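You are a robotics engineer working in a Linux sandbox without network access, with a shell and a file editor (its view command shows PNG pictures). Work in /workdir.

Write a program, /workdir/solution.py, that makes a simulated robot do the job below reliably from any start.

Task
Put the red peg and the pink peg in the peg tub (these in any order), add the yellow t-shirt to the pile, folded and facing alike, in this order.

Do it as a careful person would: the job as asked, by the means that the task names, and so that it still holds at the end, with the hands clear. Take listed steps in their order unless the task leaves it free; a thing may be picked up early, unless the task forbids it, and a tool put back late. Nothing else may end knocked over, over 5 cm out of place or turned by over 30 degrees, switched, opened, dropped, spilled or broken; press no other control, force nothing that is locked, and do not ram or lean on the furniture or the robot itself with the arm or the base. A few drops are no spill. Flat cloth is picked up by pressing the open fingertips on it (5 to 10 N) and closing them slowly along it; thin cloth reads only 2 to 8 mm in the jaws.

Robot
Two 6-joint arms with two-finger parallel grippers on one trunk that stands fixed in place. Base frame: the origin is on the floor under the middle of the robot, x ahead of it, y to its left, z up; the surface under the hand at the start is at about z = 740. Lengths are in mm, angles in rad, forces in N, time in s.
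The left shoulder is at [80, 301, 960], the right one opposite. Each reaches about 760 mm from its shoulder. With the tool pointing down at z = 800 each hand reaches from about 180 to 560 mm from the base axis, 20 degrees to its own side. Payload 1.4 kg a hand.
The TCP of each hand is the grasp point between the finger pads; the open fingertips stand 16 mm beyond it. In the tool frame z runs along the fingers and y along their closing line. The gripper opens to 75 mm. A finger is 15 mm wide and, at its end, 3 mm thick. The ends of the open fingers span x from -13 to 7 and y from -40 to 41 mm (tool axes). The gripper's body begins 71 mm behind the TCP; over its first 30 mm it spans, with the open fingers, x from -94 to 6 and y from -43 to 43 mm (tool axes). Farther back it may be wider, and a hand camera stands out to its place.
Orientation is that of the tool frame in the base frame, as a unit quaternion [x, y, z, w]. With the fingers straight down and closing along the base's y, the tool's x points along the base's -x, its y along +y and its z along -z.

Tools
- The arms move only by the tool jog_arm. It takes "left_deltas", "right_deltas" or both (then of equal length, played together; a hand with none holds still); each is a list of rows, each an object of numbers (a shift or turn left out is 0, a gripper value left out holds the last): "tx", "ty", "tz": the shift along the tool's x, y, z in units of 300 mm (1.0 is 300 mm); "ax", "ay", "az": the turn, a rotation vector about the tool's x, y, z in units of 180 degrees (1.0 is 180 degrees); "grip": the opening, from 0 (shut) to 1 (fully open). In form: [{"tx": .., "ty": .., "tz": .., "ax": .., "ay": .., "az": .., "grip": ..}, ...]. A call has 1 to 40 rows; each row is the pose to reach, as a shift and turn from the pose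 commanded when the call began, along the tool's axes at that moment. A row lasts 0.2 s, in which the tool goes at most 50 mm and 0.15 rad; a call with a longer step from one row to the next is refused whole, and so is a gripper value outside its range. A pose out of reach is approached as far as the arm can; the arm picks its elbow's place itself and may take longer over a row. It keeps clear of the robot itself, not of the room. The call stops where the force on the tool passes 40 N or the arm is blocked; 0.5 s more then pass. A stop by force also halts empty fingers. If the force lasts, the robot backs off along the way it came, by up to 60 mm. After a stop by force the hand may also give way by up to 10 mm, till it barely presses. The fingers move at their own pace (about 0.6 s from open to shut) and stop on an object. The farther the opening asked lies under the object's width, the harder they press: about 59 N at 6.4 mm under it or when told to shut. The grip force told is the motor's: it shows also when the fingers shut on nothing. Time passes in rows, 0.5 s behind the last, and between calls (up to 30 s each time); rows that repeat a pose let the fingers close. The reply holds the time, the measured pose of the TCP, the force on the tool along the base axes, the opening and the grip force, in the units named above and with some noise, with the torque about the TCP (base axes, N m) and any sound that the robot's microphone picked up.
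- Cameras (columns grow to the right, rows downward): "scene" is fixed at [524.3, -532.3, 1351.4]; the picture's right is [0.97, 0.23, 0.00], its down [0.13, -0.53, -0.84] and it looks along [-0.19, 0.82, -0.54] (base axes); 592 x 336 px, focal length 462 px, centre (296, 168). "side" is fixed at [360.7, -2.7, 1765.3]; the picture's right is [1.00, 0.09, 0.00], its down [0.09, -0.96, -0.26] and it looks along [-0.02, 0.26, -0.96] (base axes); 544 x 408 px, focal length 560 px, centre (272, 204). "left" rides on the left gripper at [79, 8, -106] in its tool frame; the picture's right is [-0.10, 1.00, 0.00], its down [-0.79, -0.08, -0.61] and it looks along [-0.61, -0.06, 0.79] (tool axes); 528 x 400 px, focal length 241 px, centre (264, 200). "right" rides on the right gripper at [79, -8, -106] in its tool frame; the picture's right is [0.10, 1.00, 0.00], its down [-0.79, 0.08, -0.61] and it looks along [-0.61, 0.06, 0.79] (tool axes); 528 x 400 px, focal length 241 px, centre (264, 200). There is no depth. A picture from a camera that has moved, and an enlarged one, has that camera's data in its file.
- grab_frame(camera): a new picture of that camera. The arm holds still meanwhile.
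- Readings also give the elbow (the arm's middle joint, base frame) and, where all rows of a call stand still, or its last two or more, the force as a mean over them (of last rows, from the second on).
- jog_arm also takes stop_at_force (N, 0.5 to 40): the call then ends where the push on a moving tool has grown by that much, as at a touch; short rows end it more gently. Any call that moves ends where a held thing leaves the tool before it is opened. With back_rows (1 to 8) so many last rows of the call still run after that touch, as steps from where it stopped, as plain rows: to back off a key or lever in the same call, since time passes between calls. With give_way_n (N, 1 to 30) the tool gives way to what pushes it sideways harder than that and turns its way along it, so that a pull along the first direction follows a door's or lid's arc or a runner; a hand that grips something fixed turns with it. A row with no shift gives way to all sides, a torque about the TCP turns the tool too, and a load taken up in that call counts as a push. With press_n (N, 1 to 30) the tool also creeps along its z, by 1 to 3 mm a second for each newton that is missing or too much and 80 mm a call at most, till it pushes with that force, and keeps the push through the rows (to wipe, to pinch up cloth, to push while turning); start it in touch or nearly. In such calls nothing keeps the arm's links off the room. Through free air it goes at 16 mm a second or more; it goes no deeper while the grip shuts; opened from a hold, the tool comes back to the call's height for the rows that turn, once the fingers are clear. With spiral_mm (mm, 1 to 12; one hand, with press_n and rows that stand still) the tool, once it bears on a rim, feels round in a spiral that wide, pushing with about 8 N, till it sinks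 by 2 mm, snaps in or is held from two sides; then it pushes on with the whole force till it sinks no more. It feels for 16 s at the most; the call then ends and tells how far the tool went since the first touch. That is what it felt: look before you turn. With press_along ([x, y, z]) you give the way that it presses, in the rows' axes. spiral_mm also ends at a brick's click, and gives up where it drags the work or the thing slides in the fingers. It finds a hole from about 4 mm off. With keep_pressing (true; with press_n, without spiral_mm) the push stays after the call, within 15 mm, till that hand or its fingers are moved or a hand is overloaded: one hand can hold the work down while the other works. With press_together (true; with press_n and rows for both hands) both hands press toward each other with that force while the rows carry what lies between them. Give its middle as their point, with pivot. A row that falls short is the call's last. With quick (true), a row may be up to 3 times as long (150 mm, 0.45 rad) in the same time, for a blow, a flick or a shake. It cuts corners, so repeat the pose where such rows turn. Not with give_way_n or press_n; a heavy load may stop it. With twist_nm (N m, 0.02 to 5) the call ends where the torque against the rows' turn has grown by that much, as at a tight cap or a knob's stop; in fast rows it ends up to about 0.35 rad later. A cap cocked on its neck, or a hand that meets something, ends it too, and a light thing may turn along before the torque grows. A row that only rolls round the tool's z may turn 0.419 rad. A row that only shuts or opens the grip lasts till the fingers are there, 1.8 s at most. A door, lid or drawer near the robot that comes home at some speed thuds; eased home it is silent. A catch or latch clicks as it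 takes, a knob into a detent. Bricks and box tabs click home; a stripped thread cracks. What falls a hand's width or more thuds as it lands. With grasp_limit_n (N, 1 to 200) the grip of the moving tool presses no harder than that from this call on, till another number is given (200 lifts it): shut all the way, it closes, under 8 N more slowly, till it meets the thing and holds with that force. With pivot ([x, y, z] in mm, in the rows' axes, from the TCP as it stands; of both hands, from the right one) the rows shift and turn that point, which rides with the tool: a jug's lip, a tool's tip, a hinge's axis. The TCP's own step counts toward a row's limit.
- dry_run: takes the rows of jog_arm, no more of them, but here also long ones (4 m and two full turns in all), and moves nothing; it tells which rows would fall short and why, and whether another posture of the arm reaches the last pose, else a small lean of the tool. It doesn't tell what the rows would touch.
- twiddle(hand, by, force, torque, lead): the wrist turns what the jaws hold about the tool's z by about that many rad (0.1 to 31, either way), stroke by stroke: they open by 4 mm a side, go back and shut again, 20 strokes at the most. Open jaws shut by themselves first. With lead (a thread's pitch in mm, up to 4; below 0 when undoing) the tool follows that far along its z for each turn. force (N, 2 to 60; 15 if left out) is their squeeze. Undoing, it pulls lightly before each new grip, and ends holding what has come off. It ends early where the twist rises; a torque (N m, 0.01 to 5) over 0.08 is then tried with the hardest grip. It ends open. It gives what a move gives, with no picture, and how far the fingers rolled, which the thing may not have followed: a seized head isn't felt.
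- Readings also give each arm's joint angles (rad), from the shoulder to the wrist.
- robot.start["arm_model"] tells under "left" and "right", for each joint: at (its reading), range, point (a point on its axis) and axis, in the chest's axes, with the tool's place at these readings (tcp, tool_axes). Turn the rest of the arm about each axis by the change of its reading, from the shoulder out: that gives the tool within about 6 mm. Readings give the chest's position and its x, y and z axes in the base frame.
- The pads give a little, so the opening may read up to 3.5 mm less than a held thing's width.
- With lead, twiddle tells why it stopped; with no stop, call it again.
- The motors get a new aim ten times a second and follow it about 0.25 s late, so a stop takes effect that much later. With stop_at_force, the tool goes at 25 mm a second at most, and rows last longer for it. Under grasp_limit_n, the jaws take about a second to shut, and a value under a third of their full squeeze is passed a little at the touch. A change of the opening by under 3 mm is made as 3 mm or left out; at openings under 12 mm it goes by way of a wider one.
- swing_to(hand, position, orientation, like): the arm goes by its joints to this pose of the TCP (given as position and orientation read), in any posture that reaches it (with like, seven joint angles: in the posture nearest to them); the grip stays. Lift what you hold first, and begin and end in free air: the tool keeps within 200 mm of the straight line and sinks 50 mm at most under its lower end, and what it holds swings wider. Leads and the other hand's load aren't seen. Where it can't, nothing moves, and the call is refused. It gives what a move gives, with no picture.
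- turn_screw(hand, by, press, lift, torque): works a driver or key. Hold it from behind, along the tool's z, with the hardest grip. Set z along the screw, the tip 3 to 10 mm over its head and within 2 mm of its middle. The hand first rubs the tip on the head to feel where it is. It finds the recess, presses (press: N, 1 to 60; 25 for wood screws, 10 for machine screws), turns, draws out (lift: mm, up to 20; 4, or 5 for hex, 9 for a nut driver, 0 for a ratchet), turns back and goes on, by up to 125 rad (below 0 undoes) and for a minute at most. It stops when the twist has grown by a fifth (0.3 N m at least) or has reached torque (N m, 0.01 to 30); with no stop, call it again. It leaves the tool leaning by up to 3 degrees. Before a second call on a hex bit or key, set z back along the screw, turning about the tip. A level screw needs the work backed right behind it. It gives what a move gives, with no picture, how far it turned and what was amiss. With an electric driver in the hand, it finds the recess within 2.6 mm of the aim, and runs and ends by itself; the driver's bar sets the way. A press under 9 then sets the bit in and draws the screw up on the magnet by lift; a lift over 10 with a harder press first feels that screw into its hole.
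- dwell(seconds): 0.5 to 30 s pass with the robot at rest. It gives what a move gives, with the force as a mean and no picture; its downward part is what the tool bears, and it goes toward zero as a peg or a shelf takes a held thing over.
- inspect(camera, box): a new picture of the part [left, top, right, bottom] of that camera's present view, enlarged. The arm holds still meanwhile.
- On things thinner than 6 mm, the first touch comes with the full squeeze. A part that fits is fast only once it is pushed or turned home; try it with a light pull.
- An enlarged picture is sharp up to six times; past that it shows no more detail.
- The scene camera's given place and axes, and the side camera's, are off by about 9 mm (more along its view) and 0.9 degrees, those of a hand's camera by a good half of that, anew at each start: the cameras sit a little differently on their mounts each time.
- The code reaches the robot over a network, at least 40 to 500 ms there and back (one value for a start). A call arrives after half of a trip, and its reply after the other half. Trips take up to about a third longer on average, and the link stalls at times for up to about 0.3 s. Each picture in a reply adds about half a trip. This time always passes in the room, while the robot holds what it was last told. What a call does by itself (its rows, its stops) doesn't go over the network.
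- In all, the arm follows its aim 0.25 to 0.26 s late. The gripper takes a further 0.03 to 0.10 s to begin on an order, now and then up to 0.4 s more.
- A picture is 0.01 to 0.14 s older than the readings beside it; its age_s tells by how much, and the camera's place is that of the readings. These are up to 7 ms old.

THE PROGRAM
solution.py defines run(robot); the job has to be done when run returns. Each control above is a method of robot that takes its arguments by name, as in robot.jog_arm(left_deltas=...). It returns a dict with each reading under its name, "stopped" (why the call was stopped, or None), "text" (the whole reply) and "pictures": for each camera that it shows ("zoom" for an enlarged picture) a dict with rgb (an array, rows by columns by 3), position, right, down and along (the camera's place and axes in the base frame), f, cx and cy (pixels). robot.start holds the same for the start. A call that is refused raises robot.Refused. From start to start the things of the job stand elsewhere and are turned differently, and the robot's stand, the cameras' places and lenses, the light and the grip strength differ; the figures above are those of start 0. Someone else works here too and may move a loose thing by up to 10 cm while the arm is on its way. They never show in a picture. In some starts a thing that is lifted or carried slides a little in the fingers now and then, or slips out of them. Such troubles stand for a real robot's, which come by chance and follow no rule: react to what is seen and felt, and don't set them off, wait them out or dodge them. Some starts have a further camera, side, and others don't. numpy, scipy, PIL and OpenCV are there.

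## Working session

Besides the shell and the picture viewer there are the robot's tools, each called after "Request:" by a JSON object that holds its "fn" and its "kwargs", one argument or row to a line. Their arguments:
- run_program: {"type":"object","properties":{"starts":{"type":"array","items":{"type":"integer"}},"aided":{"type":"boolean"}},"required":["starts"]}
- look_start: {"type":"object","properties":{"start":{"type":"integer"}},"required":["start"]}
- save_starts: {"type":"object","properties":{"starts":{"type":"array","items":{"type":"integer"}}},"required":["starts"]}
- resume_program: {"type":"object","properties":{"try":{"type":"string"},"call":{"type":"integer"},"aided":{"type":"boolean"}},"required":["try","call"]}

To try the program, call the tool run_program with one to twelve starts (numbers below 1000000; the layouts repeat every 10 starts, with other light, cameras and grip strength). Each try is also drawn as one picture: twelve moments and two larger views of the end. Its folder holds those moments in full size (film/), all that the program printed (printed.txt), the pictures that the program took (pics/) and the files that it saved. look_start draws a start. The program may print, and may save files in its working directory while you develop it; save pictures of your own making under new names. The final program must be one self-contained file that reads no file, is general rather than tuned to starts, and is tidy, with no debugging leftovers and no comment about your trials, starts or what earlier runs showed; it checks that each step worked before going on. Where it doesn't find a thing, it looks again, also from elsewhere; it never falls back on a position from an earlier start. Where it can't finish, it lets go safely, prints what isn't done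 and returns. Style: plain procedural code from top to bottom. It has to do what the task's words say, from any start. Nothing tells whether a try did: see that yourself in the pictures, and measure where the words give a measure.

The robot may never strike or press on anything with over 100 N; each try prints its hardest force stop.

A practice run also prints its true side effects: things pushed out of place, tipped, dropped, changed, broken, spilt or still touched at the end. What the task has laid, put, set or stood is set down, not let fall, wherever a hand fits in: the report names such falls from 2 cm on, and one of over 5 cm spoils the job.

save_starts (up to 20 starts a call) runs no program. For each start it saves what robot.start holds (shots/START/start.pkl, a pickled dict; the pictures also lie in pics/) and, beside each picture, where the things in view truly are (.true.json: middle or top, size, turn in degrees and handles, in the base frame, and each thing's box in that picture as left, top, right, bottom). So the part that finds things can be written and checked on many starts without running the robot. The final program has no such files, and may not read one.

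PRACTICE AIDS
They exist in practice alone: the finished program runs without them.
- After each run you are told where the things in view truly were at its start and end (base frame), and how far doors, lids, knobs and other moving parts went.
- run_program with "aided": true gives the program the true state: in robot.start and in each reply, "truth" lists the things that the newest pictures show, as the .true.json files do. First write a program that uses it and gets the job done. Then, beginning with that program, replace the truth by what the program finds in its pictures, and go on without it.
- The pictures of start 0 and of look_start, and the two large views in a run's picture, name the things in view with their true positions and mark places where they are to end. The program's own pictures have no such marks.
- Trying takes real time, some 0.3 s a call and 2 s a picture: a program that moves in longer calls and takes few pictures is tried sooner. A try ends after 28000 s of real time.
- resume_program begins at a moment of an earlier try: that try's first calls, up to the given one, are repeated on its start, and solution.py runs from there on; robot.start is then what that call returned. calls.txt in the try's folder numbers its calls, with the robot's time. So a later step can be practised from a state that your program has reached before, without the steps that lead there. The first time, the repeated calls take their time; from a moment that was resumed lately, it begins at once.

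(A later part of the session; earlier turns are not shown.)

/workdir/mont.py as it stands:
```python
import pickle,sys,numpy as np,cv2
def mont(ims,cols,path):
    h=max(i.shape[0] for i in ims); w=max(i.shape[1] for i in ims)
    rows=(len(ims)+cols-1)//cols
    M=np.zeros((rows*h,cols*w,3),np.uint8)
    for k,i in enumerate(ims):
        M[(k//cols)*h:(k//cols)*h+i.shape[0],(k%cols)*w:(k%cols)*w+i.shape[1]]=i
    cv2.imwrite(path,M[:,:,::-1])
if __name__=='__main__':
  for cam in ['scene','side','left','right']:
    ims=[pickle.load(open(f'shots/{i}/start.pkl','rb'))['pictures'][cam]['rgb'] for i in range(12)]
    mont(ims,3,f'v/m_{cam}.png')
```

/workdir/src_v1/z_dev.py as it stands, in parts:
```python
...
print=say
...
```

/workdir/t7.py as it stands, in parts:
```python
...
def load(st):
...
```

View /workdir/v/p2.png

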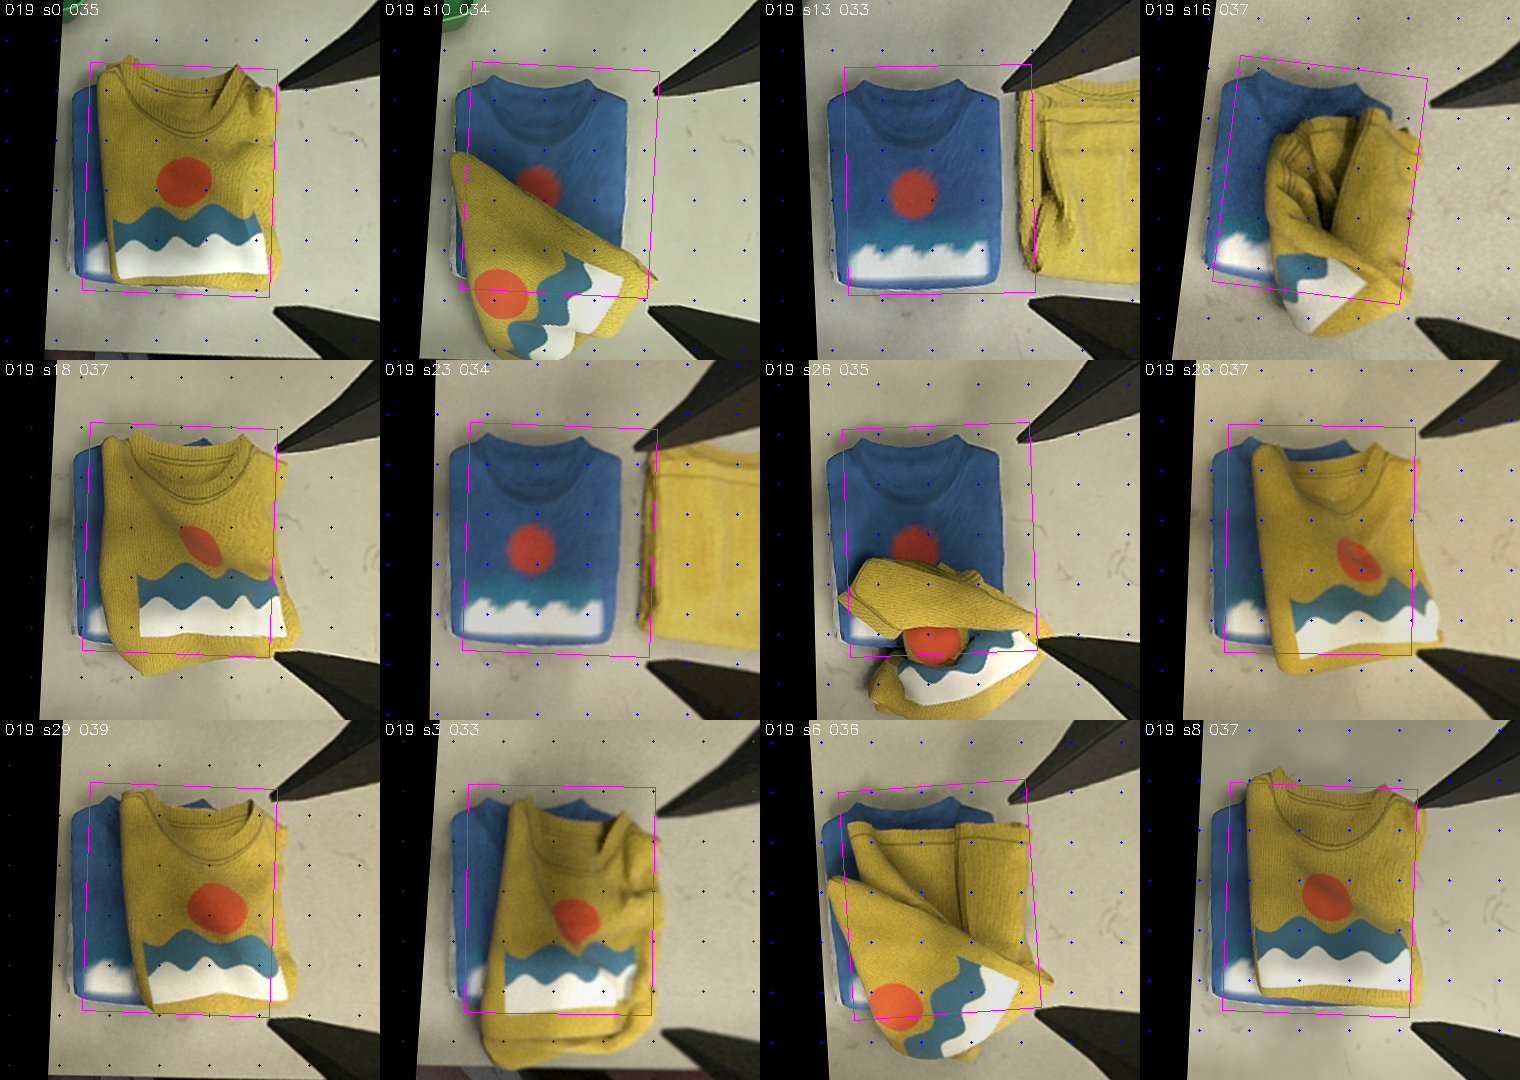

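View /workdir/v/p1.png

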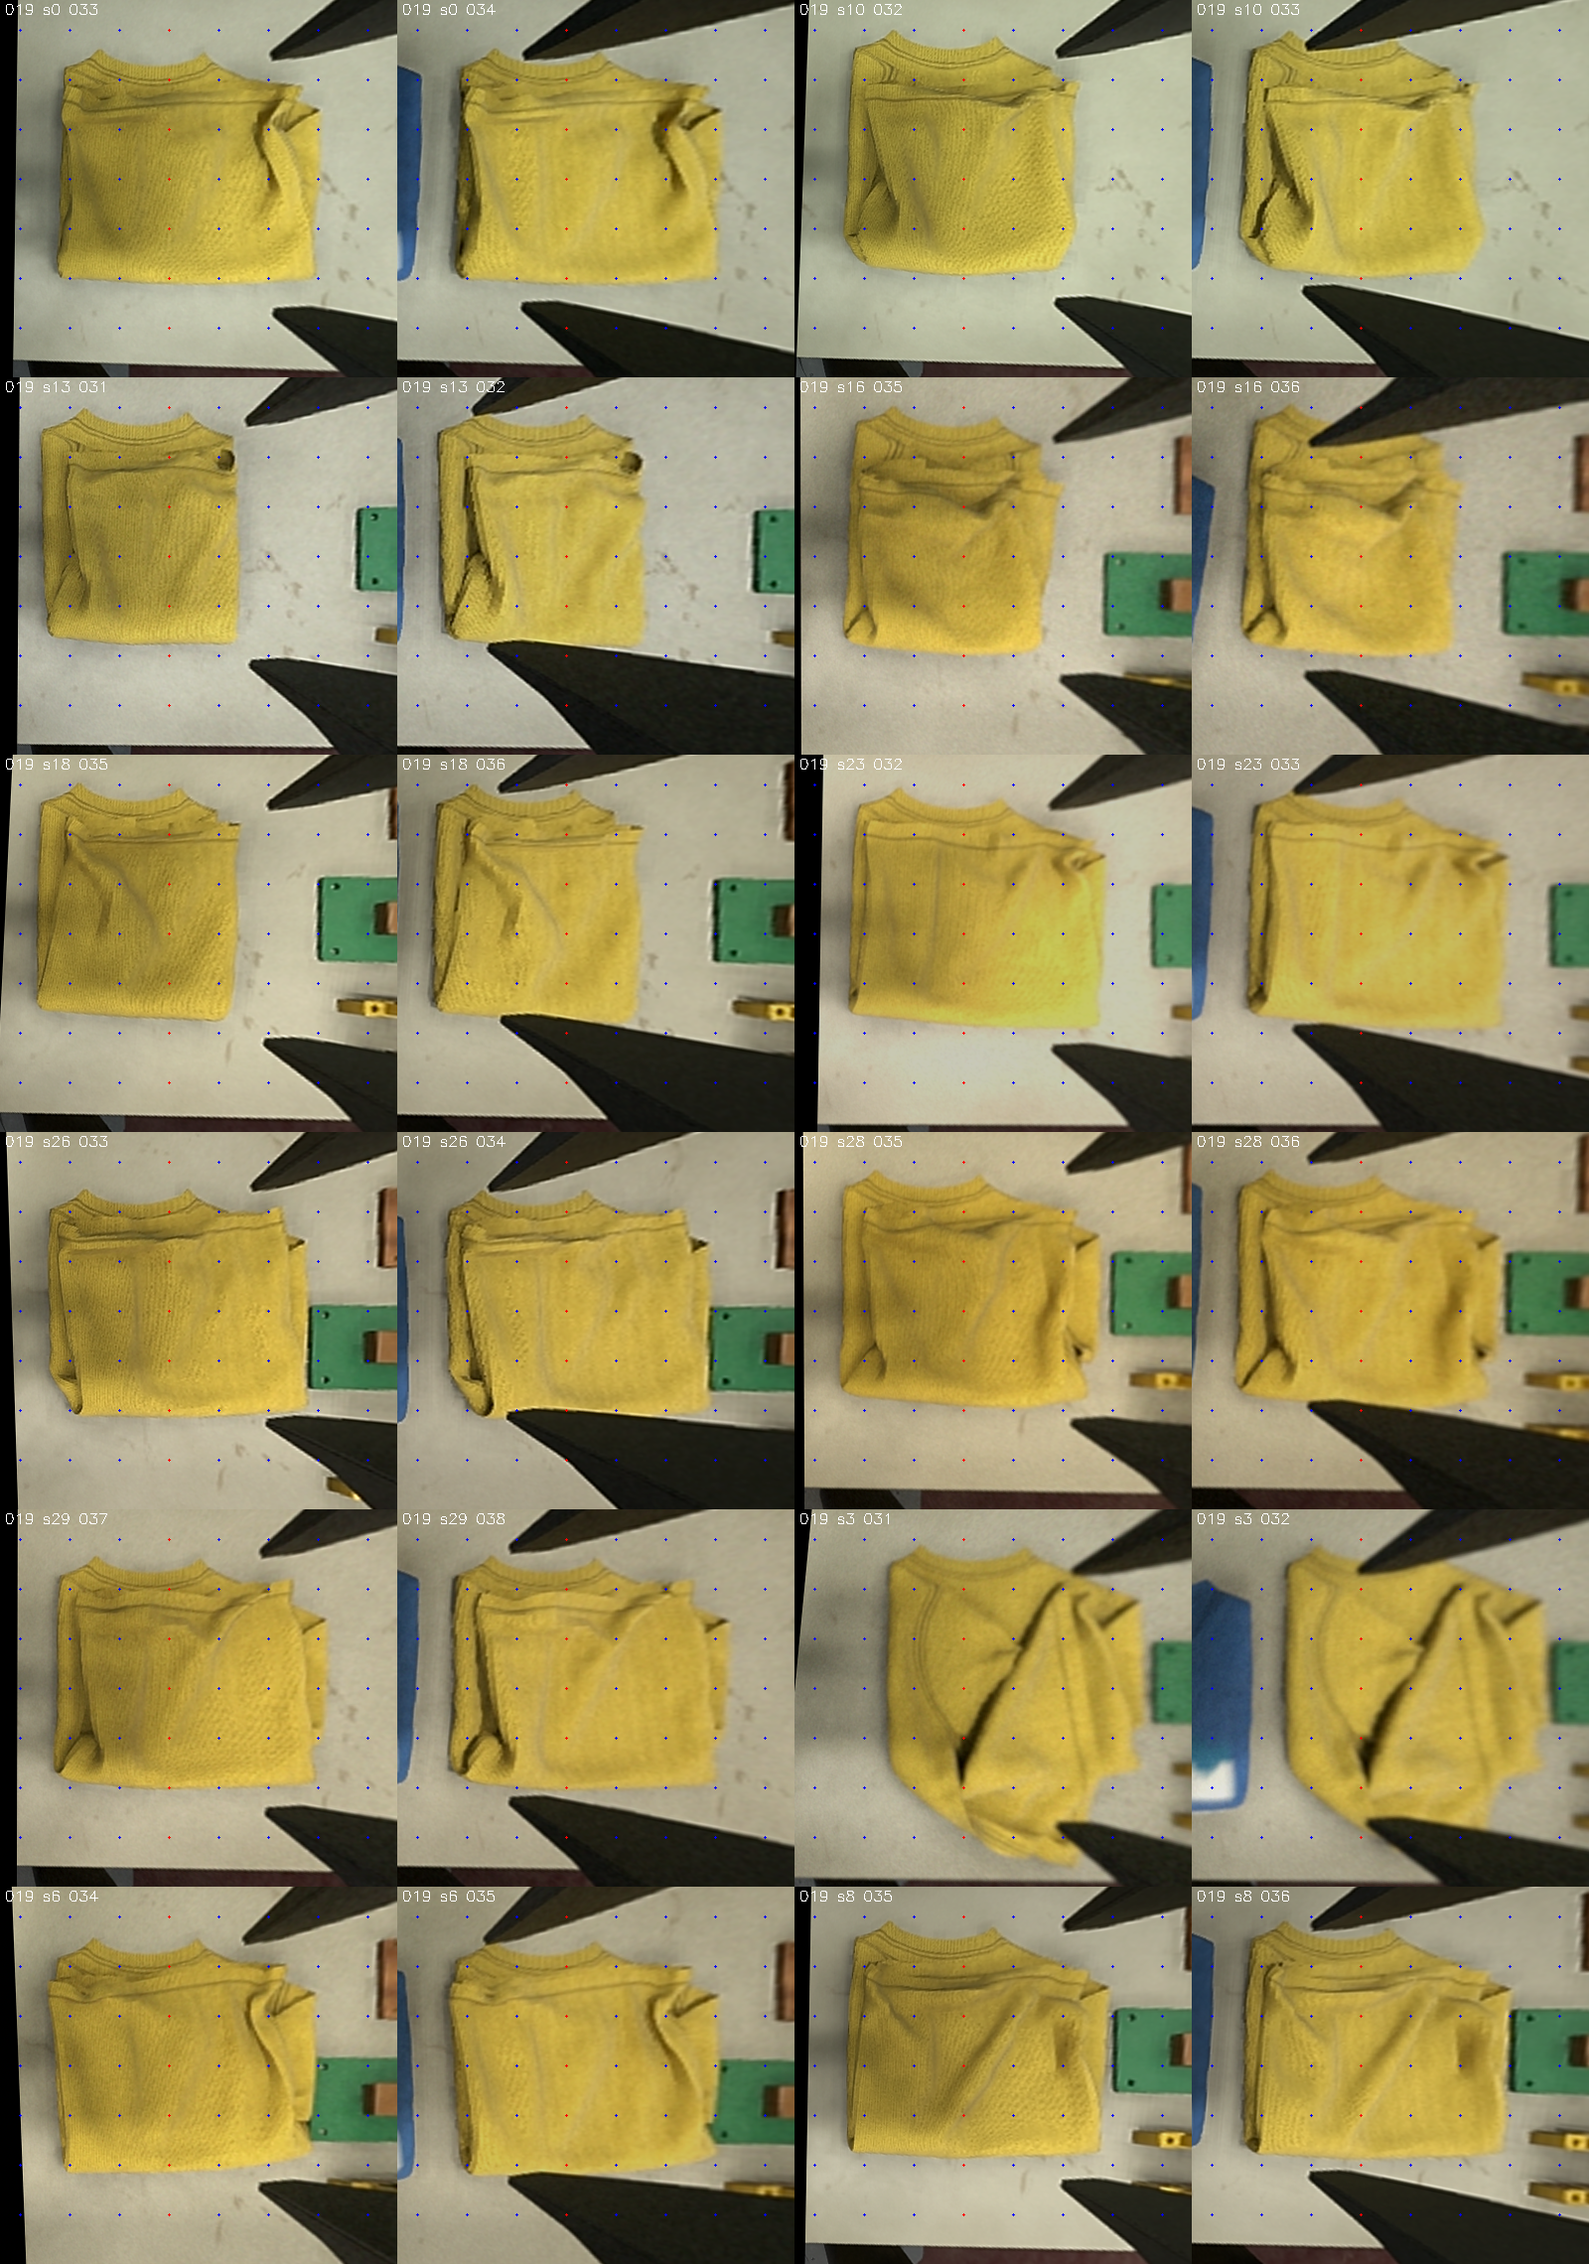

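```bash
cd /workdir; for s in 0 13 10; do echo == $s; sed -n '/^work/,$p' runs/019_start$s/log.txt | cut -c1-260 | grep -v "^{"; done
```

```text
== 0
work [415.4 241.5  -1.6] [409.8 225.7  -2.2 221.5 141.8]
  rest:352 t=261.8 r=641 |l [272 361 930] e[2 1 0] F[7 1 3] w74.8 
STATE 261.8
bundle [297.8 112.6  -1.9] length 225.0 edge [92. 90. 88. 88. 86. 86. 84. 84. 82.]
  lay_on_pile:988 t=266.4 r=645 |r [311 106 827] e[-3  0 -3] F[-4 -8  1] w35.9 |l [478 101 829] e[-3 -1 -1] F[-12   5  -1] w35.9 
  press_down:809 t=268.1 r=651 |r [311 105 760] e[-3 -1 -2] F[0 1 4] w35.9 |l [479 101 761] e[-2 -1 -1] F[1 0 4] w35.9 
  settle:320 t=268.9 r=657 |r [315 107 762] e[1 1 0] F[-2 -4 -4] w35.9 
  press_down:811 t=271.0 r=674 |r [314 109 748] e[0 3 3] F[-1  0 12] w35.9 |l [482  99 747] e[ 1 -3  2] F[0 0 9] w35.7 
  pinch:830 t=273.1 r=693 |r [326 103 749] e[-2  9  4] F[3 8 2] w3.7 |l [473  93 748] e[7 2 3] F[10 -3  2] w4.2 
holds {'right': array([ 30.61800422, -14.35402413]), 'left': array([169.93155076, -18.16262302])} [4.2, 3.7]
  lay_on_pile:1004 t=279.1 r=766 |r [330 326 941] e[ -2  -3 -16] F[-5 -8  0] w3.2 |l [469 323 955] e[-2  0 -2] F[ 1 -2  3] w4.2 
   truth [[538, 274, 781], [489, 303, 948], [473, 301, 829], [429, 287, 790]] [517.0, 328.0, 872.0] 977.0
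  lay_on_pile:1006 t=283.9 r=838 |r [326 148 798] e[ 1  0 -2] F[0 2 3] w3.2 |l [463 147 801] e[-1  0  1] F[1 0 4] w4.2 
laid [4.2, 3.2]
   truth [[532, 277, 783], [492, 165, 791], [464, 271, 803], [423, 287, 788]] [513.0, 234.0, 797.0] 827.0
  lay_on_pile:1015 t=291.9 r=940 |l [465 107 883] e[ 3 -1  3] F[-16   7  -3] w28.2 |r [326  22 885] e[6 1 5] F[ 4  6 -1] w28.2 
  rest:352 t=294.8 r=944 |l [268 361 933] e[-2  1  3] F[6 0 2] w28.2 |r [ 271 -356  929] e[ 1  4 -1] F[-6  3 -3] w28.2 
pile [410. 226.  -2. 221. 142.]
  go:336 t=298.3 r=947 |l [ 380  269 1000] e[-3  0  0] F[-8  2 -5] w75.0 
  view035_left
placed
   truth [[532, 278, 783], [493, 163, 793], [465, 271, 803], [424, 288, 788]] [514.0, 235.0, 790.0] 824.0
  go:336 t=306.1 r=957 |l [402  89 843] e[-3  0 -2] F[1 0 2] w75.0 
  push_pile:974 t=313.0 r=1073 |l [383 326 758] e[ 10 -13  10] F[ 6 -5  1] w75.0 
  push_pile:975 t=315.1 r=1089 |l [380 310 864] e[ 7 -1  4] F[ 0  2 -4] w75.0 
pile [374. 448.   0. 220. 184.]
  go:336 t=318.5 r=1092 |l [ 294  423 1013] e[0 0 3] F[ 1 -1 -4] w75.0 
  view036_left
  rest:352 t=321.4 r=1096 |l [267 360 931] e[-3  0  1] F[-1  0  4] w75.0 
   truth [[514, 471, 783], [462, 360, 795], [446, 471, 803], [407, 492, 788]] [492.0, 431.0, 790.0] 828.0
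== 13
work [423.9 259.6   1.8] [419.6 241.9   1.  222.2 142.4]
  rest:352 t=267.3 r=697 |l [268 362 932] e[-2  2  2] F[6 1 3] w74.7 
STATE 267.3
bundle [327.2 123.9   1.9] length 206.0 edge [ 98. 100. 100. 102. 102. 104. 104. 104. 104.]
  lay_on_pile:988 t=272.0 r=702 |r [342 119 830] e[-2  0  0] F[-6 -8  0] w35.7 |l [511 124 828] e[ 0 -1 -2] F[-13   5  -2] w35.5 
  press_down:809 t=273.7 r=708 |r [340 118 760] e[-4 -1 -2] F[0 0 4] w35.7 |l [509 124 761] e[-3  0 -1] F[0 0 4] w35.5 
  settle:320 t=274.6 r=719 |r [343 119 762] e[-1  0  0] F[-3 -3 -1] w35.7 
  press_down:811 t=276.7 r=750 |r [343 119 746] e[0 0 1] F[-3 -1 11] w35.7 |l [507 125 741] e[-4  0 -4] F[-3  1  9] w35.5 
  pinch:830 t=278.9 r=783 |r [355 113 746] e[-4  5  1] F[-2  0  9] w4.0 |l [499 117 744] e[ 2  4 -1] F[12 -2  2] w2.9 
holds {'right': array([ 30.22152991, -16.79690107]), 'left': array([164.94585215, -15.46270088])} [2.9, 4.0]
  lay_on_pile:1004 t=280.4 r=801 |r [363 105 763] e[  18 -236 -194] F[-1  1 -6] w3.6 |l [490 115 766] e[  10 -228 -191] F[ 3  0 -4] w2.9 
    > right hand out of reach, approached as far as the arm can: row 3 (row 3: the arm would meet the other arm; short by 5.0 mm and 0.035 rad)
   truth [[522, -8, 748], [513, 37, 745], [474, -16, 751], [458, 76, 750]] [548.0, 36.0, 745.0] 782.0
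  lay_on_pile:1006 t=281.9 r=820 |r [363 116 784] e[ 15 -46 -16] F[ 0  0 -4] w3.6 |l [491 120 797] e[  9 -43  -3] F[10 -5  0] w2.9 
    > right hand out of reach, approached as far as the arm can: row 1 (row 1: the arm would meet the other arm; short by 15.0 mm and 0.017 rad)
laid [2.9, 3.6]
   truth [[524, 1, 749], [516, 48, 762], [475, -6, 751], [462, 87, 754]] [549.0, 42.0, 763.0] 816.0
  lay_on_pile:1015 t=285.0 r=839 |l [490  88 890] e[-2  6 10] F[-2  2 -6] w27.9 |r [369  -6 903] e[ 4  5 23] F[7 5 0] w27.6 
  rest:352 t=288.4 r=842 |l [258 359 945] e[-12  -1  15] F[7 1 2] w27.9 |r [ 272 -356  938] e[2 5 8] F[-7  4 -3] w27.6 
pile [420. 242.   1. 222. 142.]
  go:336 t=291.9 r=846 |l [ 395  285 1009] e[-8  4  9] F[-9  2 -6] w74.7 
  view033_left
placed
   truth [[524, 1, 748], [516, 47, 745], [475, -6, 751], [462, 87, 750]] [554.0, 43.0, 742.0] 781.0
  go:336 t=300.2 r=856 |l [408 112 852] e[-14   7   7] F[0 1 3] w74.7 
  push_pile:974 t=308.3 r=887 |l [368 386 762] e[-16   1  14] F[ 5  0 -2] w74.7 
  push_pile:975 t=310.4 r=890 |l [382 361 875] e[-6  5 15] F[ 1  2 -4] w74.7 
pile [368. 493.   8. 221. 183.]
  go:336 t=314.1 r=895 |l [ 289  473 1025] e[-15   1  15] F[ 1 -1 -5] w74.7 
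  view034_left
  rest:352 t=317.3 r=899 |l [253 359 945] e[-18  -1  15] F[7 2 2] w74.7 
   truth [[524, 1, 748], [516, 48, 745], [476, -6, 751], [462, 87, 750]] [554.0, 43.0, 742.0] 780.0
== 10
work [427.4 249.3  -1.8] [420.  233.7  -3.  220.2 145.5]
  rest:352 t=251.2 r=663 |l [272 361 930] e[2 0 0] F[7 1 2] w74.5 
STATE 251.2
bundle [310.2 120.5  -1.7] length 230.0 edge [84. 94. 92. 90. 90. 90. 90. 90. 88.]
  lay_on_pile:988 t=255.7 r=668 |r [324 114 827] e[-2  0 -3] F[-4 -9  0] w36.2 |l [490 109 827] e[-4  0 -3] F[-13   4  -1] w35.5 
  press_down:809 t=257.3 r=674 |r [323 113 760] e[-4 -1 -2] F[1 1 4] w36.2 |l [492 108 760] e[-2 -1 -2] F[2 1 4] w35.5 
  settle:320 t=258.1 r=681 |r [327 114 762] e[1 0 0] F[-2 -1 -2] w36.2 
  settle:320 t=258.9 r=688 |l [492 111 760] e[-2  1 -2] F[-8  2 -1] w35.5 
  press_down:811 t=261.1 r=714 |r [326 115 746] e[0 1 1] F[-3 -1 12] w36.2 |l [494 110 744] e[ 0  1 -1] F[-1 -2 10] w35.5 
  pinch:830 t=262.7 r=738 |r [338 110 748] e[-3  7  3] F[2 7 4] w1.6 |l [486 103 745] e[7 3 0] F[11 -2  3] w0.7 
holds {'right': array([ 30.26061949, -16.11591474]), 'left': array([168.95671292, -15.04607427])} [0.7, 1.6]
  lay_on_pile:1004 t=268.6 r=809 |r [340 335 944] e[  0  -3 -13] F[2 1 4] w1.6 |l [479 332 957] e[0 1 0] F[ 1 -1  4] w0.5 
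   truth [[296, 214, 754], [386, 367, 792], [304, 308, 777], [351, 365, 794]] [390.0, 296.0, 783.0] 948.0
  lay_on_pile:1006 t=273.2 r=863 |r [332 159 797] e[ 1  0 -3] F[-1  2  4] w1.6 |l [470 150 800] e[ 0 -1  0] F[0 1 4] w0.5 
laid [0.5, 1.6]
   truth [[295, 216, 750], [391, 314, 810], [305, 300, 778], [355, 315, 819]] [389.0, 294.0, 783.0] 830.0
  lay_on_pile:1015 t=276.9 r=898 |l [473 110 881] e[ 5 -4  1] F[14 -4  3] w27.5 |r [329  32 882] e[4 1 2] F[ 6  5 -3] w27.5 
  rest:352 t=279.7 r=900 |l [270 361 931] e[0 0 1] F[6 1 1] w27.5 |r [ 271 -357  931] e[1 3 1] F[-6  2 -3] w27.5 
pile [420. 234.  -3. 220. 145.]
  go:336 t=283.2 r=903 |l [391 276 998] e[-2  0 -2] F[-8  3 -6] w75.1 
  view034_left
placed
   truth [[295, 216, 750], [391, 316, 809], [304, 300, 778], [355, 317, 818]] [389.0, 294.0, 783.0] 832.0
Traceback (most recent call last):
  File "solution.py", line 1044, in run
    try: main()
         ~~~~^^
  File "solution.py", line 1088, in main
    finish(frame,view,near,pile)
    ~~~~~~^^^^^^^^^^^^^^^^^^^^^^
  File "solution.py", line 1075, in finish
    push_pile(near,pile)
    ~~~~~~~~~^^^^^^^^^^^
  File "solution.py", line 969, in push_pile
    go("left", *pusher(pile, 24, 845)[:2], 75.0, clear=870)
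    ~~^^^^^^^^^^^^^^^^^^^^^^^^^^^^^^^^^^^^^^^^^^^^^^^^^^^^^
  File "solution.py", line 336, in go
    if not move({hand: path}):
           ~~~~^^^^^^^^^^^^^^
  File "solution.py", line 284, in move
    rows = plan(paths, step)
  File "solution.py", line 252, in plan
    aim, q = leaned(hand, old["aim"][0] + shift * part, rotation(turn * part) @ old["aim"][1], state[hand]["q"])
             ~~~~~~^^^^^^^^^^^^^^^^^^^^^^^^^^^^^^^^^^^^^^^^^^^^^^^^^^^^^^^^^^^^^^^^^^^^^^^^^^^^^^^^^^^^^^^^^^^^^
  File "solution.py", line 212, in leaned
    raise Failed(f"the {hand} hand cannot reach {np.round(tip)}")
<run_path>.Failed: the left hand cannot reach [413.  97. 870.]
```

```bash
cd /workdir; ls runs/019_start0/pics | tail -12; ls runs/019_start0/film; grep -h "^holds\|^laid" runs/019_start*/log.txt | sed 's/.*}//' | paste - - - - - - - - ; python3 - <<'E'
import pickle,numpy as np
s=pickle.load(open('shots/0/start.pkl','rb')); print(np.degrees(s['arm_model']['left']['range']).round())
E
```

```text
183_left.json
183_left.png
184_scene.json
184_scene.png
185_side.json
185_side.png
192_left.json
192_left.png
194_scene.json
194_scene.png
195_side.json
195_side.png
00_0s.png
01_23s.png
02_41s.png
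03_70s.png
04_91s.png
05_119s.png
06_142s.png
07_186s.png
08_219s.png
09_279s.png
10_299s.png
11_322s.png
 [1.7, 1.9]	laid [1.5, 1.9]	 [2.7, 3.1]	laid [2.6, 3.1]	 [3.9, 2.7]	laid [3.7, 2.7]	 [4.2, 3.7]	laid [4.2, 3.2]
 [0.5, 2.3]	laid [0.4, 2.3]	 [2.3, 2.9]	laid [2.5, 2.9]	 [3.2, 2.3]	laid [3.2, 2.2]	 [0.7, 1.6]	laid [0.5, 1.6]
 [2.1, 2.7]	laid [2.1, 2.5]	 [2.7, 3.0]	laid [2.7, 3.0]	 [3.8, 2.9]	laid [3.6, 2.9]	 [2.9, 4.0]	laid [2.9, 3.6]
 [0.0, 2.0]	laid [0.0, 2.0]	 [3.1, 2.7]	laid [2.7, 2.7]	 [2.7, 1.6]	laid [2.7, 1.6]	 [5.5, 1.6]	laid [2.3, 1.6]
 [1.4, 2.2]	laid [1.1, 2.2]	 [2.2, 2.9]	laid [2.2, 2.9]	 [2.9, 2.9]	laid [2.9, 2.9]	 [4.3, 2.2]	laid [4.0, 1.8]
 [2.0, 2.3]	laid [2.0, 2.3]	 [2.3, 3.1]	laid [2.3, 2.7]	 [2.7, 2.7]	laid [2.7, 2.7]	 [2.7, 4.3]	laid [2.3, 3.9]
 [1.6, 3.2]	laid [1.6, 3.2]	 [2.4, 3.2]	laid [2.6, 3.2]	 [2.4, 2.2]	laid [2.4, 2.2]	 [0.0, 3.6]	laid [0.0, 3.4]
 [2.1, 2.3]	laid [2.1, 2.3]	 [3.1, 3.4]	laid [3.1, 3.1]	 [3.4, 2.1]	laid [3.4, 2.1]	 [3.1, 2.9]	laid [2.9, 2.6]
 [1.9, 2.4]	laid [1.9, 2.4]	 [2.2, 3.1]	laid [2.2, 2.9]	 [2.7, 2.0]	laid [2.7, 2.0]	 [3.2, 2.2]	laid [2.0, 2.0]
 [0.0, 2.5]	laid [0.0, 2.5]	 [2.0, 2.5]	laid [2.0, 2.5]	 [0.0, 2.2]	laid [0.0, 2.0]	 [3.0, 5.0]	laid [2.8, 4.5]
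 [2.2, 3.1]	laid [2.2, 3.0]	 [2.2, 3.4]	laid [2.1, 3.3]	 [3.3, 2.9]	laid [3.1, 2.9]	 [1.8, 3.8]	laid [1.8, 2.4]
 [2.2, 3.2]	laid [2.2, 3.2]	 [1.8, 2.9]	laid [1.8, 1.8]	 [4.0, 2.9]	laid [4.0, 2.5]	 [4.3, 1.4]	laid [4.0, 1.4]
[[-148.  173.]
 [ -88.  118.]
 [   0.    0.]
 [   2.  175.]
 [ -88.   88.]
 [   2.  178.]
 [-118.  118.]]
```

```bash
cd /workdir; ls runs/019_start0/pics | grep -v json | tail -12; python3 - <<'E'
import cv2,glob,numpy as np
from mont import mont
ims=[]
for s in (0,8):
    fs=sorted(glob.glob(f'runs/019_start{s}/pics/*_scene.png'))[-4:-1]
    for f in fs:
        im=cv2.imread(f)[:,:,::-1]; ims.append(cv2.resize(im[40:260,110:380],None,fx=2.2,fy=2.2,interpolation=cv2.INTER_CUBIC))
mont(ims,3,'v/p.png')
E
```

```text
148_right.png
156_left.png
163_left.png
174_scene.png
175_side.png
177_scene.png
183_left.png
184_scene.png
185_side.png
192_left.png
194_scene.png
195_side.png
```

View /workdir/v/p.png

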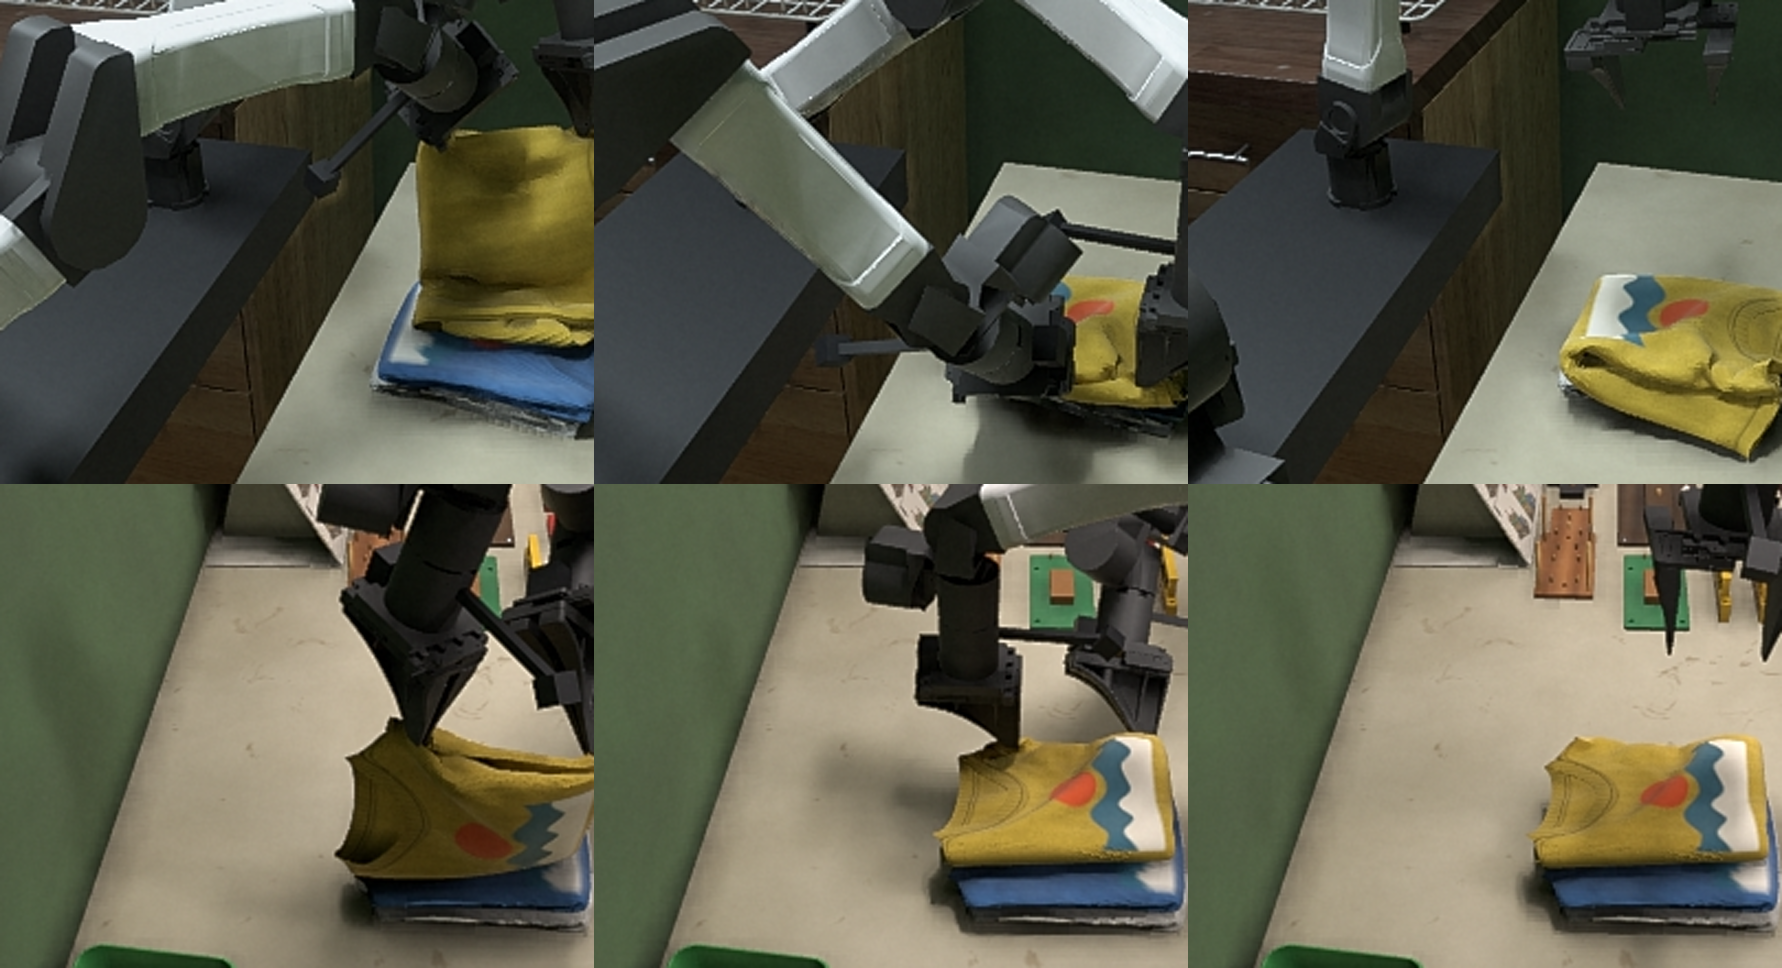

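View /workdir/runs/019_start0/film.png

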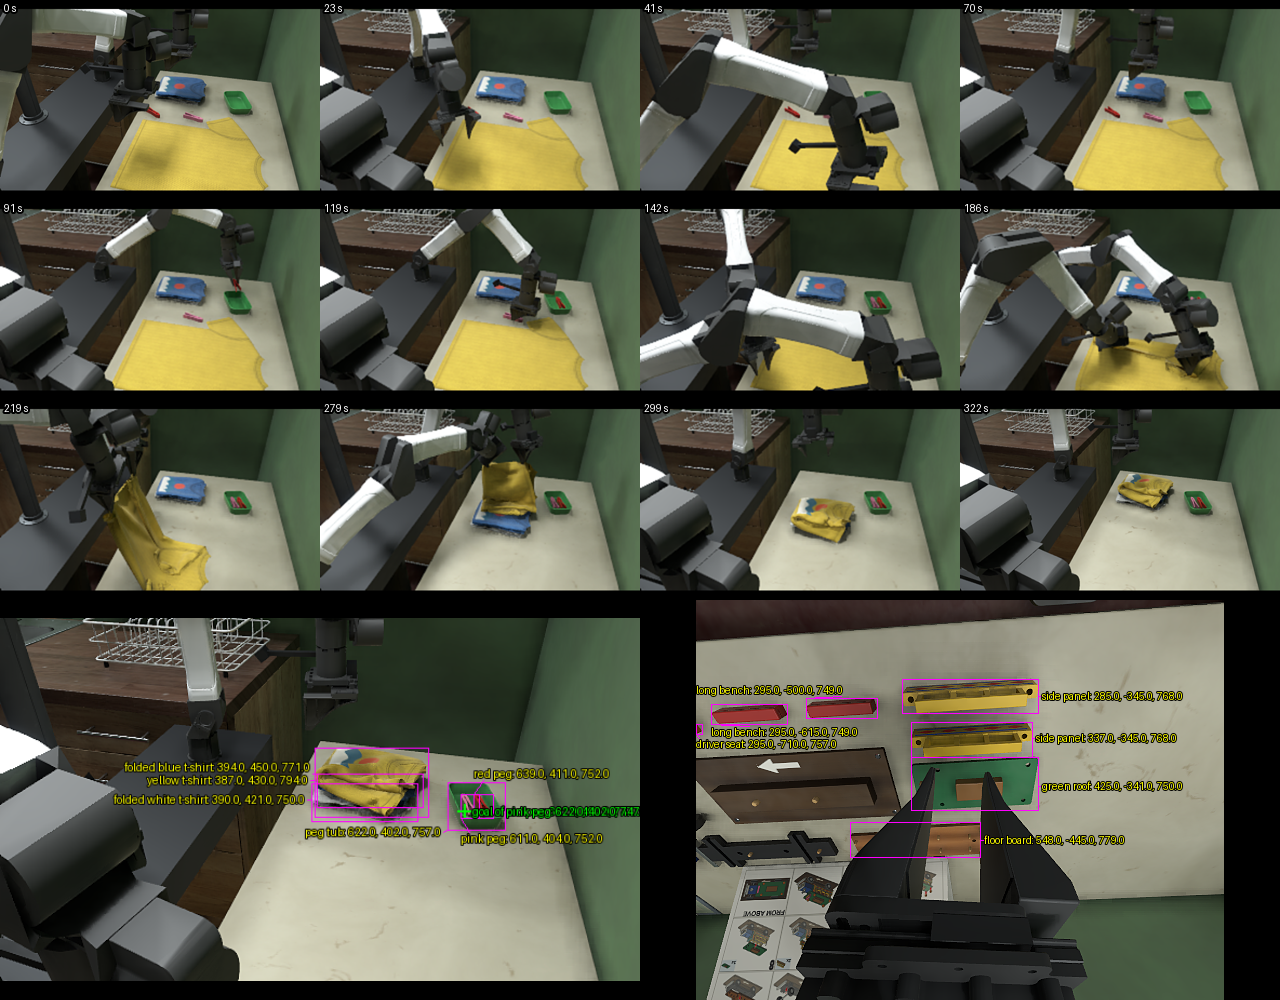

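```bash
cd /workdir; for s in 10 16 3 0 8; do echo == $s; grep "^calibration" runs/019_start$s/log.txt; sed -n '/^left \[/,/^holds/p' runs/019_start$s/log.txt | cut -c1-200 | tail -n +3; done; for s in 26 6 16; do echo == $s;  sed -n '/^STATE/,/^laid/p' runs/019_start$s/log.txt | cut -c1-200; done
```

```text
== 10
calibration [0.8 1.2 1.1 1.2 1.1 0.7 1.6 1.  1.8 1.7 1.7 0.5] [251.   48.9  -0.9] [ 1.  -0.9  0.8 -1.3  0.1 -2.7] [-1.  -0.2  0.2  1.6 -0.7  1.3]
  fold_side:877 t=130.1 r=158 |r [ 585 -204  808] e[ 2  0 -4] F[-15  -4  -2] w30.1 |l [ 292 -112  810] e[-5 -1 -2] F[-4  8  1] w32.0 
  press_down:809 t=131.5 r=160 |r [ 581 -206  758] e[-2 -1  0] F[1 1 4] w30.1 |l [ 293 -110  756] e[-4  1 -2] F[0 0 3] w32.0 
  settle:320 t=132.3 r=161 |l [ 296 -112  758] e[-1 -1  0] F[-2  0 -2] w32.0 
  press_down:811 t=134.4 r=180 |r [ 582 -205  738] e[-1  0 -3] F[-8 -3  9] w29.9 |l [ 299 -113  744] e[ 2 -2  3] F[-1  0 12] w32.0 
  pinch:830 t=136.0 r=201 |r [ 581 -198  739] e[ 0 -9 -2] F[-14  -6   6] w2.3 |l [ 306 -109  745] e[-2 -9  4] F[ 2 -9  1] w0.5 
holds {'right': array([ 332.51606185, -233.62476815]), 'left': array([  61.49367647, -149.75263146])} [0.5, 2.3]
== 16
calibration [1.2 0.8 1.5 1.4 1.1 0.2 1.  0.7 1.4 1.1 1.7 0.7] [200.5 152.5  -0.6] [ 1.2 -0.5  0.2  0.7  1.6 -1.2] [-0.5  0.2 -0.2  0.9 -0.9  2.9]
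  fold_side:877 t=141.0 r=216 |r [536 -93 809] e[ 2  6 -3] F[-14  -6  -1] w30.4 |l [291  -9 807] e[-7 -1 -5] F[-4  7  1] w32.0 
  press_down:809 t=142.4 r=218 |r [532 -97 758] e[-2  2  0] F[0 1 3] w30.4 |l [294 -11 754] e[-4 -3 -4] F[2 0 4] w32.0 
  settle:320 t=143.2 r=219 |l [297 -11 756] e[ 0 -4 -2] F[ 2 -3 -4] w32.0 
  settle:320 t=144.0 r=219 |l [295 -11 756] e[-2 -3 -2] F[ 4 -5 -6] w32.0 
  press_down:811 t=146.0 r=231 |r [530 -97 737] e[-4  2 -4] F[3 1 8] w30.4 |l [297 -13 741] e[-1 -5  0] F[-2  1 12] w32.0 
  pinch:830 t=147.6 r=253 |r [529 -91 737] e[-3 -7 -4] F[-14  -9   5] w2.0 |l [305  -9 741] e[ -4 -13   0] F[ 0 -4  6] w0.0 
holds {'right': array([ 330.11325034, -231.00437757]), 'left': array([ 109.56860594, -153.17650368])} [0.0, 2.0]
== 3
calibration [0.8 1.  1.2 1.2 0.8 0.2 1.6 0.8 1.3 1.3 1.2 0.4] [244.5 101.4   0.1] [-0.  -0.2  0.   2.9  0.2 -0.5] [ 0.6  0.   0.1  1.4 -0.1 -5.3]
  fold_side:877 t=123.2 r=150 |r [ 583 -139  810] e[ 2  7 -2] F[-14  -4  -1] w30.0 |l [297 -58 807] e[-3  0 -5] F[-4  6  1] w31.8 
  press_down:809 t=124.5 r=151 |r [ 578 -142  757] e[-3  4 -1] F[1 0 3] w30.0 |l [297 -55 754] e[-2  3 -4] F[1 0 5] w31.8 
  settle:320 t=125.3 r=152 |r [ 578 -147  754] e[-3 -1 -4] F[ 9  4 -3] w30.0 |l [302 -58 757] e[ 2  0 -1] F[ 4 -6 -3] w31.8 
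  settle:320 t=126.1 r=153 |r [ 580 -145  757] e[-1  1 -1] F[-2 -1 -4] w30.0 
  press_down:811 t=128.1 r=162 |r [ 578 -145  737] e[-3  1 -4] F[ 2  0 10] w29.8 |l [299 -57 742] e[-1  0  1] F[-2  1 13] w31.8 
  pinch:830 t=129.7 r=180 |r [ 577 -138  737] e[-2 -7 -4] F[-15  -6   6] w2.5 |l [309 -53 744] e[-2 -7  3] F[ 1 -6  1] w0.0 
holds {'right': array([ 330.55700329, -232.67012571]), 'left': array([  65.42474049, -147.62230346])} [0.0, 2.5]
== 0
calibration [1.  1.2 1.2 1.1 1.  0.4 1.2 1.  1.2 1.4 1.8 0.4] [250.5  49.5  -1.1] [ 1.1 -0.9  0.7 -1.3  0.1 -2.3] [-1.1 -0.4  0.5  1.5 -0.8  1.7]
  fold_side:877 t=142.0 r=176 |r [ 583 -203  811] e[ 2  2 -1] F[-16  -4  -2] w29.6 |l [ 294 -112  809] e[-2 -1 -3] F[-3  8  1] w31.6 
  press_down:809 t=143.4 r=178 |r [ 581 -204  759] e[-1  1  1] F[1 0 4] w29.6 |l [ 294 -110  756] e[-3  1 -2] F[ 1 -1  4] w31.6 
  press_down:811 t=145.5 r=188 |r [ 580 -204  738] e[-2  1 -3] F[3 0 8] w29.6 |l [ 296 -113  744] e[ 0 -3  3] F[-1 -1 11] w31.6 
  pinch:830 t=147.2 r=205 |r [ 580 -198  739] e[ 0 -8 -2] F[-14  -5   5] w1.9 |l [ 307 -109  746] e[ -1 -10   5] F[ 3 -8  1] w1.7 
holds {'right': array([ 332.18852001, -232.51227037]), 'left': array([  60.46294912, -150.69508831])} [1.7, 1.9]
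== 8
calibration [0.8 1.2 1.1 1.1 1.  0.4 1.  0.9 1.2 1.1 1.8 0.6] [255.7 146.4  -0.6] [ 0.6 -0.5  0.2 -0.6 -0.2  2.5] [-0.3 -0.2  0.1  0.4  0.7 -1. ]
  fold_side:877 t=153.4 r=195 |r [ 590 -102  810] e[ 1  4 -2] F[-14  -6  -1] w30.2 |l [294 -13 808] e[-4  0 -4] F[-5  6  1] w32.4 
  press_down:809 t=154.8 r=197 |r [ 587 -102  757] e[-2  3 -1] F[1 0 4] w30.2 |l [294 -13 754] e[-3  0 -4] F[1 1 3] w32.4 
  settle:320 t=155.7 r=198 |l [299 -14 756] e[ 1  0 -2] F[ 0 -1 -7] w32.4 
  press_down:811 t=158.4 r=214 |r [ 587 -103  737] e[-3  2 -4] F[-1 -1  9] w30.2 |l [303 -14 742] e[5 0 1] F[ 0  0 12] w32.4 
  pinch:830 t=160.1 r=230 |r [588 -97 739] e[ 1 -7 -2] F[-13  -8   7] w3.2 |l [308 -11 742] e[-1 -9  1] F[ 0 -5  5] w2.2 
holds {'right': array([ 331.17185067, -231.2969185 ]), 'left': array([  59.94778204, -148.32175693])} [2.2, 3.2]
== 26
STATE 258.6
bundle [307.7 117.1   1.3] length 199.0 edge [88. 94. 92. 94. 92. 92. 90. 90. 88.]
  lay_on_pile:988 t=263.0 r=661 |r [322 114 831] e[-3  0  1] F[-4 -8  0] w28.4 |l [490 117 831] e[ 0 -1  1] F[-11   5   0] w28.4 
  press_down:809 t=264.6 r=666 |r [321 114 761] e[-4  0 -1] F[1 0 4] w28.4 |l [489 118 765] e[-1  0  3] F[2 1 4] w28.4 
  settle:320 t=265.6 r=674 |r [324 115 762] e[-1  1  0] F[ 2  5 -1] w28.4 
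  press_down:811 t=267.6 r=693 |r [323 114 742] e[-2  0 -3] F[-1  1  8] w28.2 |l [491 117 745] e[ 1 -2  0] F[2 0 9] w28.4 
  pinch:830 t=269.3 r=713 |r [332 109 743] e[-5  4 -2] F[0 4 6] w3.6 |l [484 114 746] e[5 4 1] F[12 -2  1] w0.0 
holds {'right': array([ 26.43989814, -12.06907416]), 'left': array([171.73065174, -12.71473969])} [0.0, 3.6]
  lay_on_pile:1004 t=275.3 r=788 |r [316 334 938] e[ -2  -2 -19] F[-4 -9 -1] w3.6 |l [464 344 958] e[1 3 1] F[0 0 3] w0.0 
   truth [[327, 138, 756], [380, 214, 794], [306, 257, 813], [275, 214, 789]] [357.0, 306.0, 783.0] 946.0
  lay_on_pile:1006 t=280.3 r=842 |r [322 153 799] e[-2  1 -1] F[-1  1  5] w3.4 |l [468 159 802] e[-1  0  2] F[0 1 4] w0.0 
laid [0.0, 3.4]
== 6
STATE 262.4
bundle [300.4 107.2   3.4] length 209.0 edge [80. 82. 82. 82. 82. 82. 84. 82. 80.]
  lay_on_pile:988 t=266.8 r=727 |r [315 105 829] e[-2  3 -1] F[-5 -8  1] w35.9 |l [487 115 830] e[2 2 0] F[-11   4  -1] w36.0 
  press_down:809 t=268.4 r=734 |r [313 101 761] e[-4 -1 -1] F[-1  1  4] w35.9 |l [485 114 762] e[1 1 0] F[1 1 4] w36.0 
  settle:320 t=269.2 r=741 |r [317 103 763] e[0 1 1] F[-4 -5  0] w35.9 
  press_down:811 t=271.2 r=771 |r [318 103 746] e[1 1 1] F[ 0  0 11] w35.9 |l [488 113 748] e[3 0 3] F[1 1 9] w35.9 
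  pinch:830 t=272.8 r=797 |r [328  99 746] e[-4  8  1] F[ 0  2 10] w3.8 |l [477 104 749] e[6 2 4] F[ 8 -2  4] w1.8 
holds {'right': array([ 31.42150504, -15.87530267]), 'left': array([172.56276241, -15.9440742 ])} [1.8, 3.8]
  lay_on_pile:1004 t=278.7 r=862 |r [313 325 951] e[ 1  0 -6] F[ 0 -1  4] w2.4 |l [453 335 957] e[0 0 0] F[ 1 -1  3] w1.8 
   truth [[479, 299, 790], [476, 348, 894], [290, 260, 786], [271, 227, 777]] [384.0, 279.0, 783.0] 963.0
  lay_on_pile:1006 t=283.2 r=916 |r [324 147 798] e[ 0  0 -2] F[0 1 5] w2.4 |l [465 155 805] e[ 0 -1  5] F[-4  2  2] w1.8 
laid [1.8, 2.4]
== 16
STATE 267.3
bundle [306.8 120.2  -2.5] length 237.0 edge [86. 86. 84. 80. 80. 80. 80. 78. 76.]
  lay_on_pile:988 t=271.7 r=725 |r [321 115 826] e[-1  2 -4] F[-4 -8  1] w35.9 |l [488 103 824] e[-2 -4 -6] F[-12   5  -1] w35.9 
  press_down:809 t=273.3 r=734 |r [319 113 759] e[-4 -1 -3] F[0 1 4] w35.9 |l [487 103 757] e[-3 -3 -5] F[1 0 5] w35.9 
  settle:320 t=274.1 r=743 |r [323 114 761] e[ 0  0 -1] F[-2  0 -5] w35.9 |l [490 105 758] e[ 0 -2 -4] F[11 -4 -4] w35.9 
  settle:320 t=274.9 r=752 |l [488 104 758] e[-2 -3 -4] F[13 -5 -4] w35.9 
  press_down:811 t=276.9 r=774 |r [322 115 745] e[0 2 0] F[-1  0 10] w35.9 |l [487 104 746] e[-3 -3  1] F[-1  2 12] w35.5 
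  pinch:830 t=278.5 r=795 |r [334 109 746] e[-3  7  1] F[3 9 2] w1.6 |l [480  97 747] e[5 0 2] F[11 -1  4] w5.5 
holds {'right': array([ 29.96038545, -15.65939167]), 'left': array([165.81642688, -18.50443835])} [5.5, 1.6]
  lay_on_pile:1004 t=280.4 r=818 |r [334  94 756] e[  22 -253 -201] F[-2  0 -5] w1.6 |l [467  92 761] e[  20 -239 -196] F[ 9 -3 -4] w2.3 
    > right hand out of reach, approached as far as the arm can: row 3 (row 3: the arm would meet the other arm; short by 13.0 mm and 0.07 rad)
   truth [[488, -105, 747], [503, 53, 750], [462, -32, 755], [459, 52, 754]] [545.0, 21.0, 742.0] 785.0
  lay_on_pile:1006 t=287.3 r=899 |r [293 175 821] e[ 3  6 21] F[-1  2  5] w1.6 |l [422 154 814] e[-4 -2 14] F[1 1 4] w2.3 
laid [2.3, 1.6]
```

```bash
cd /workdir; python3 rr.py 6 2.0 200,760,-260,260,745 019 strip
```

```text
12
```

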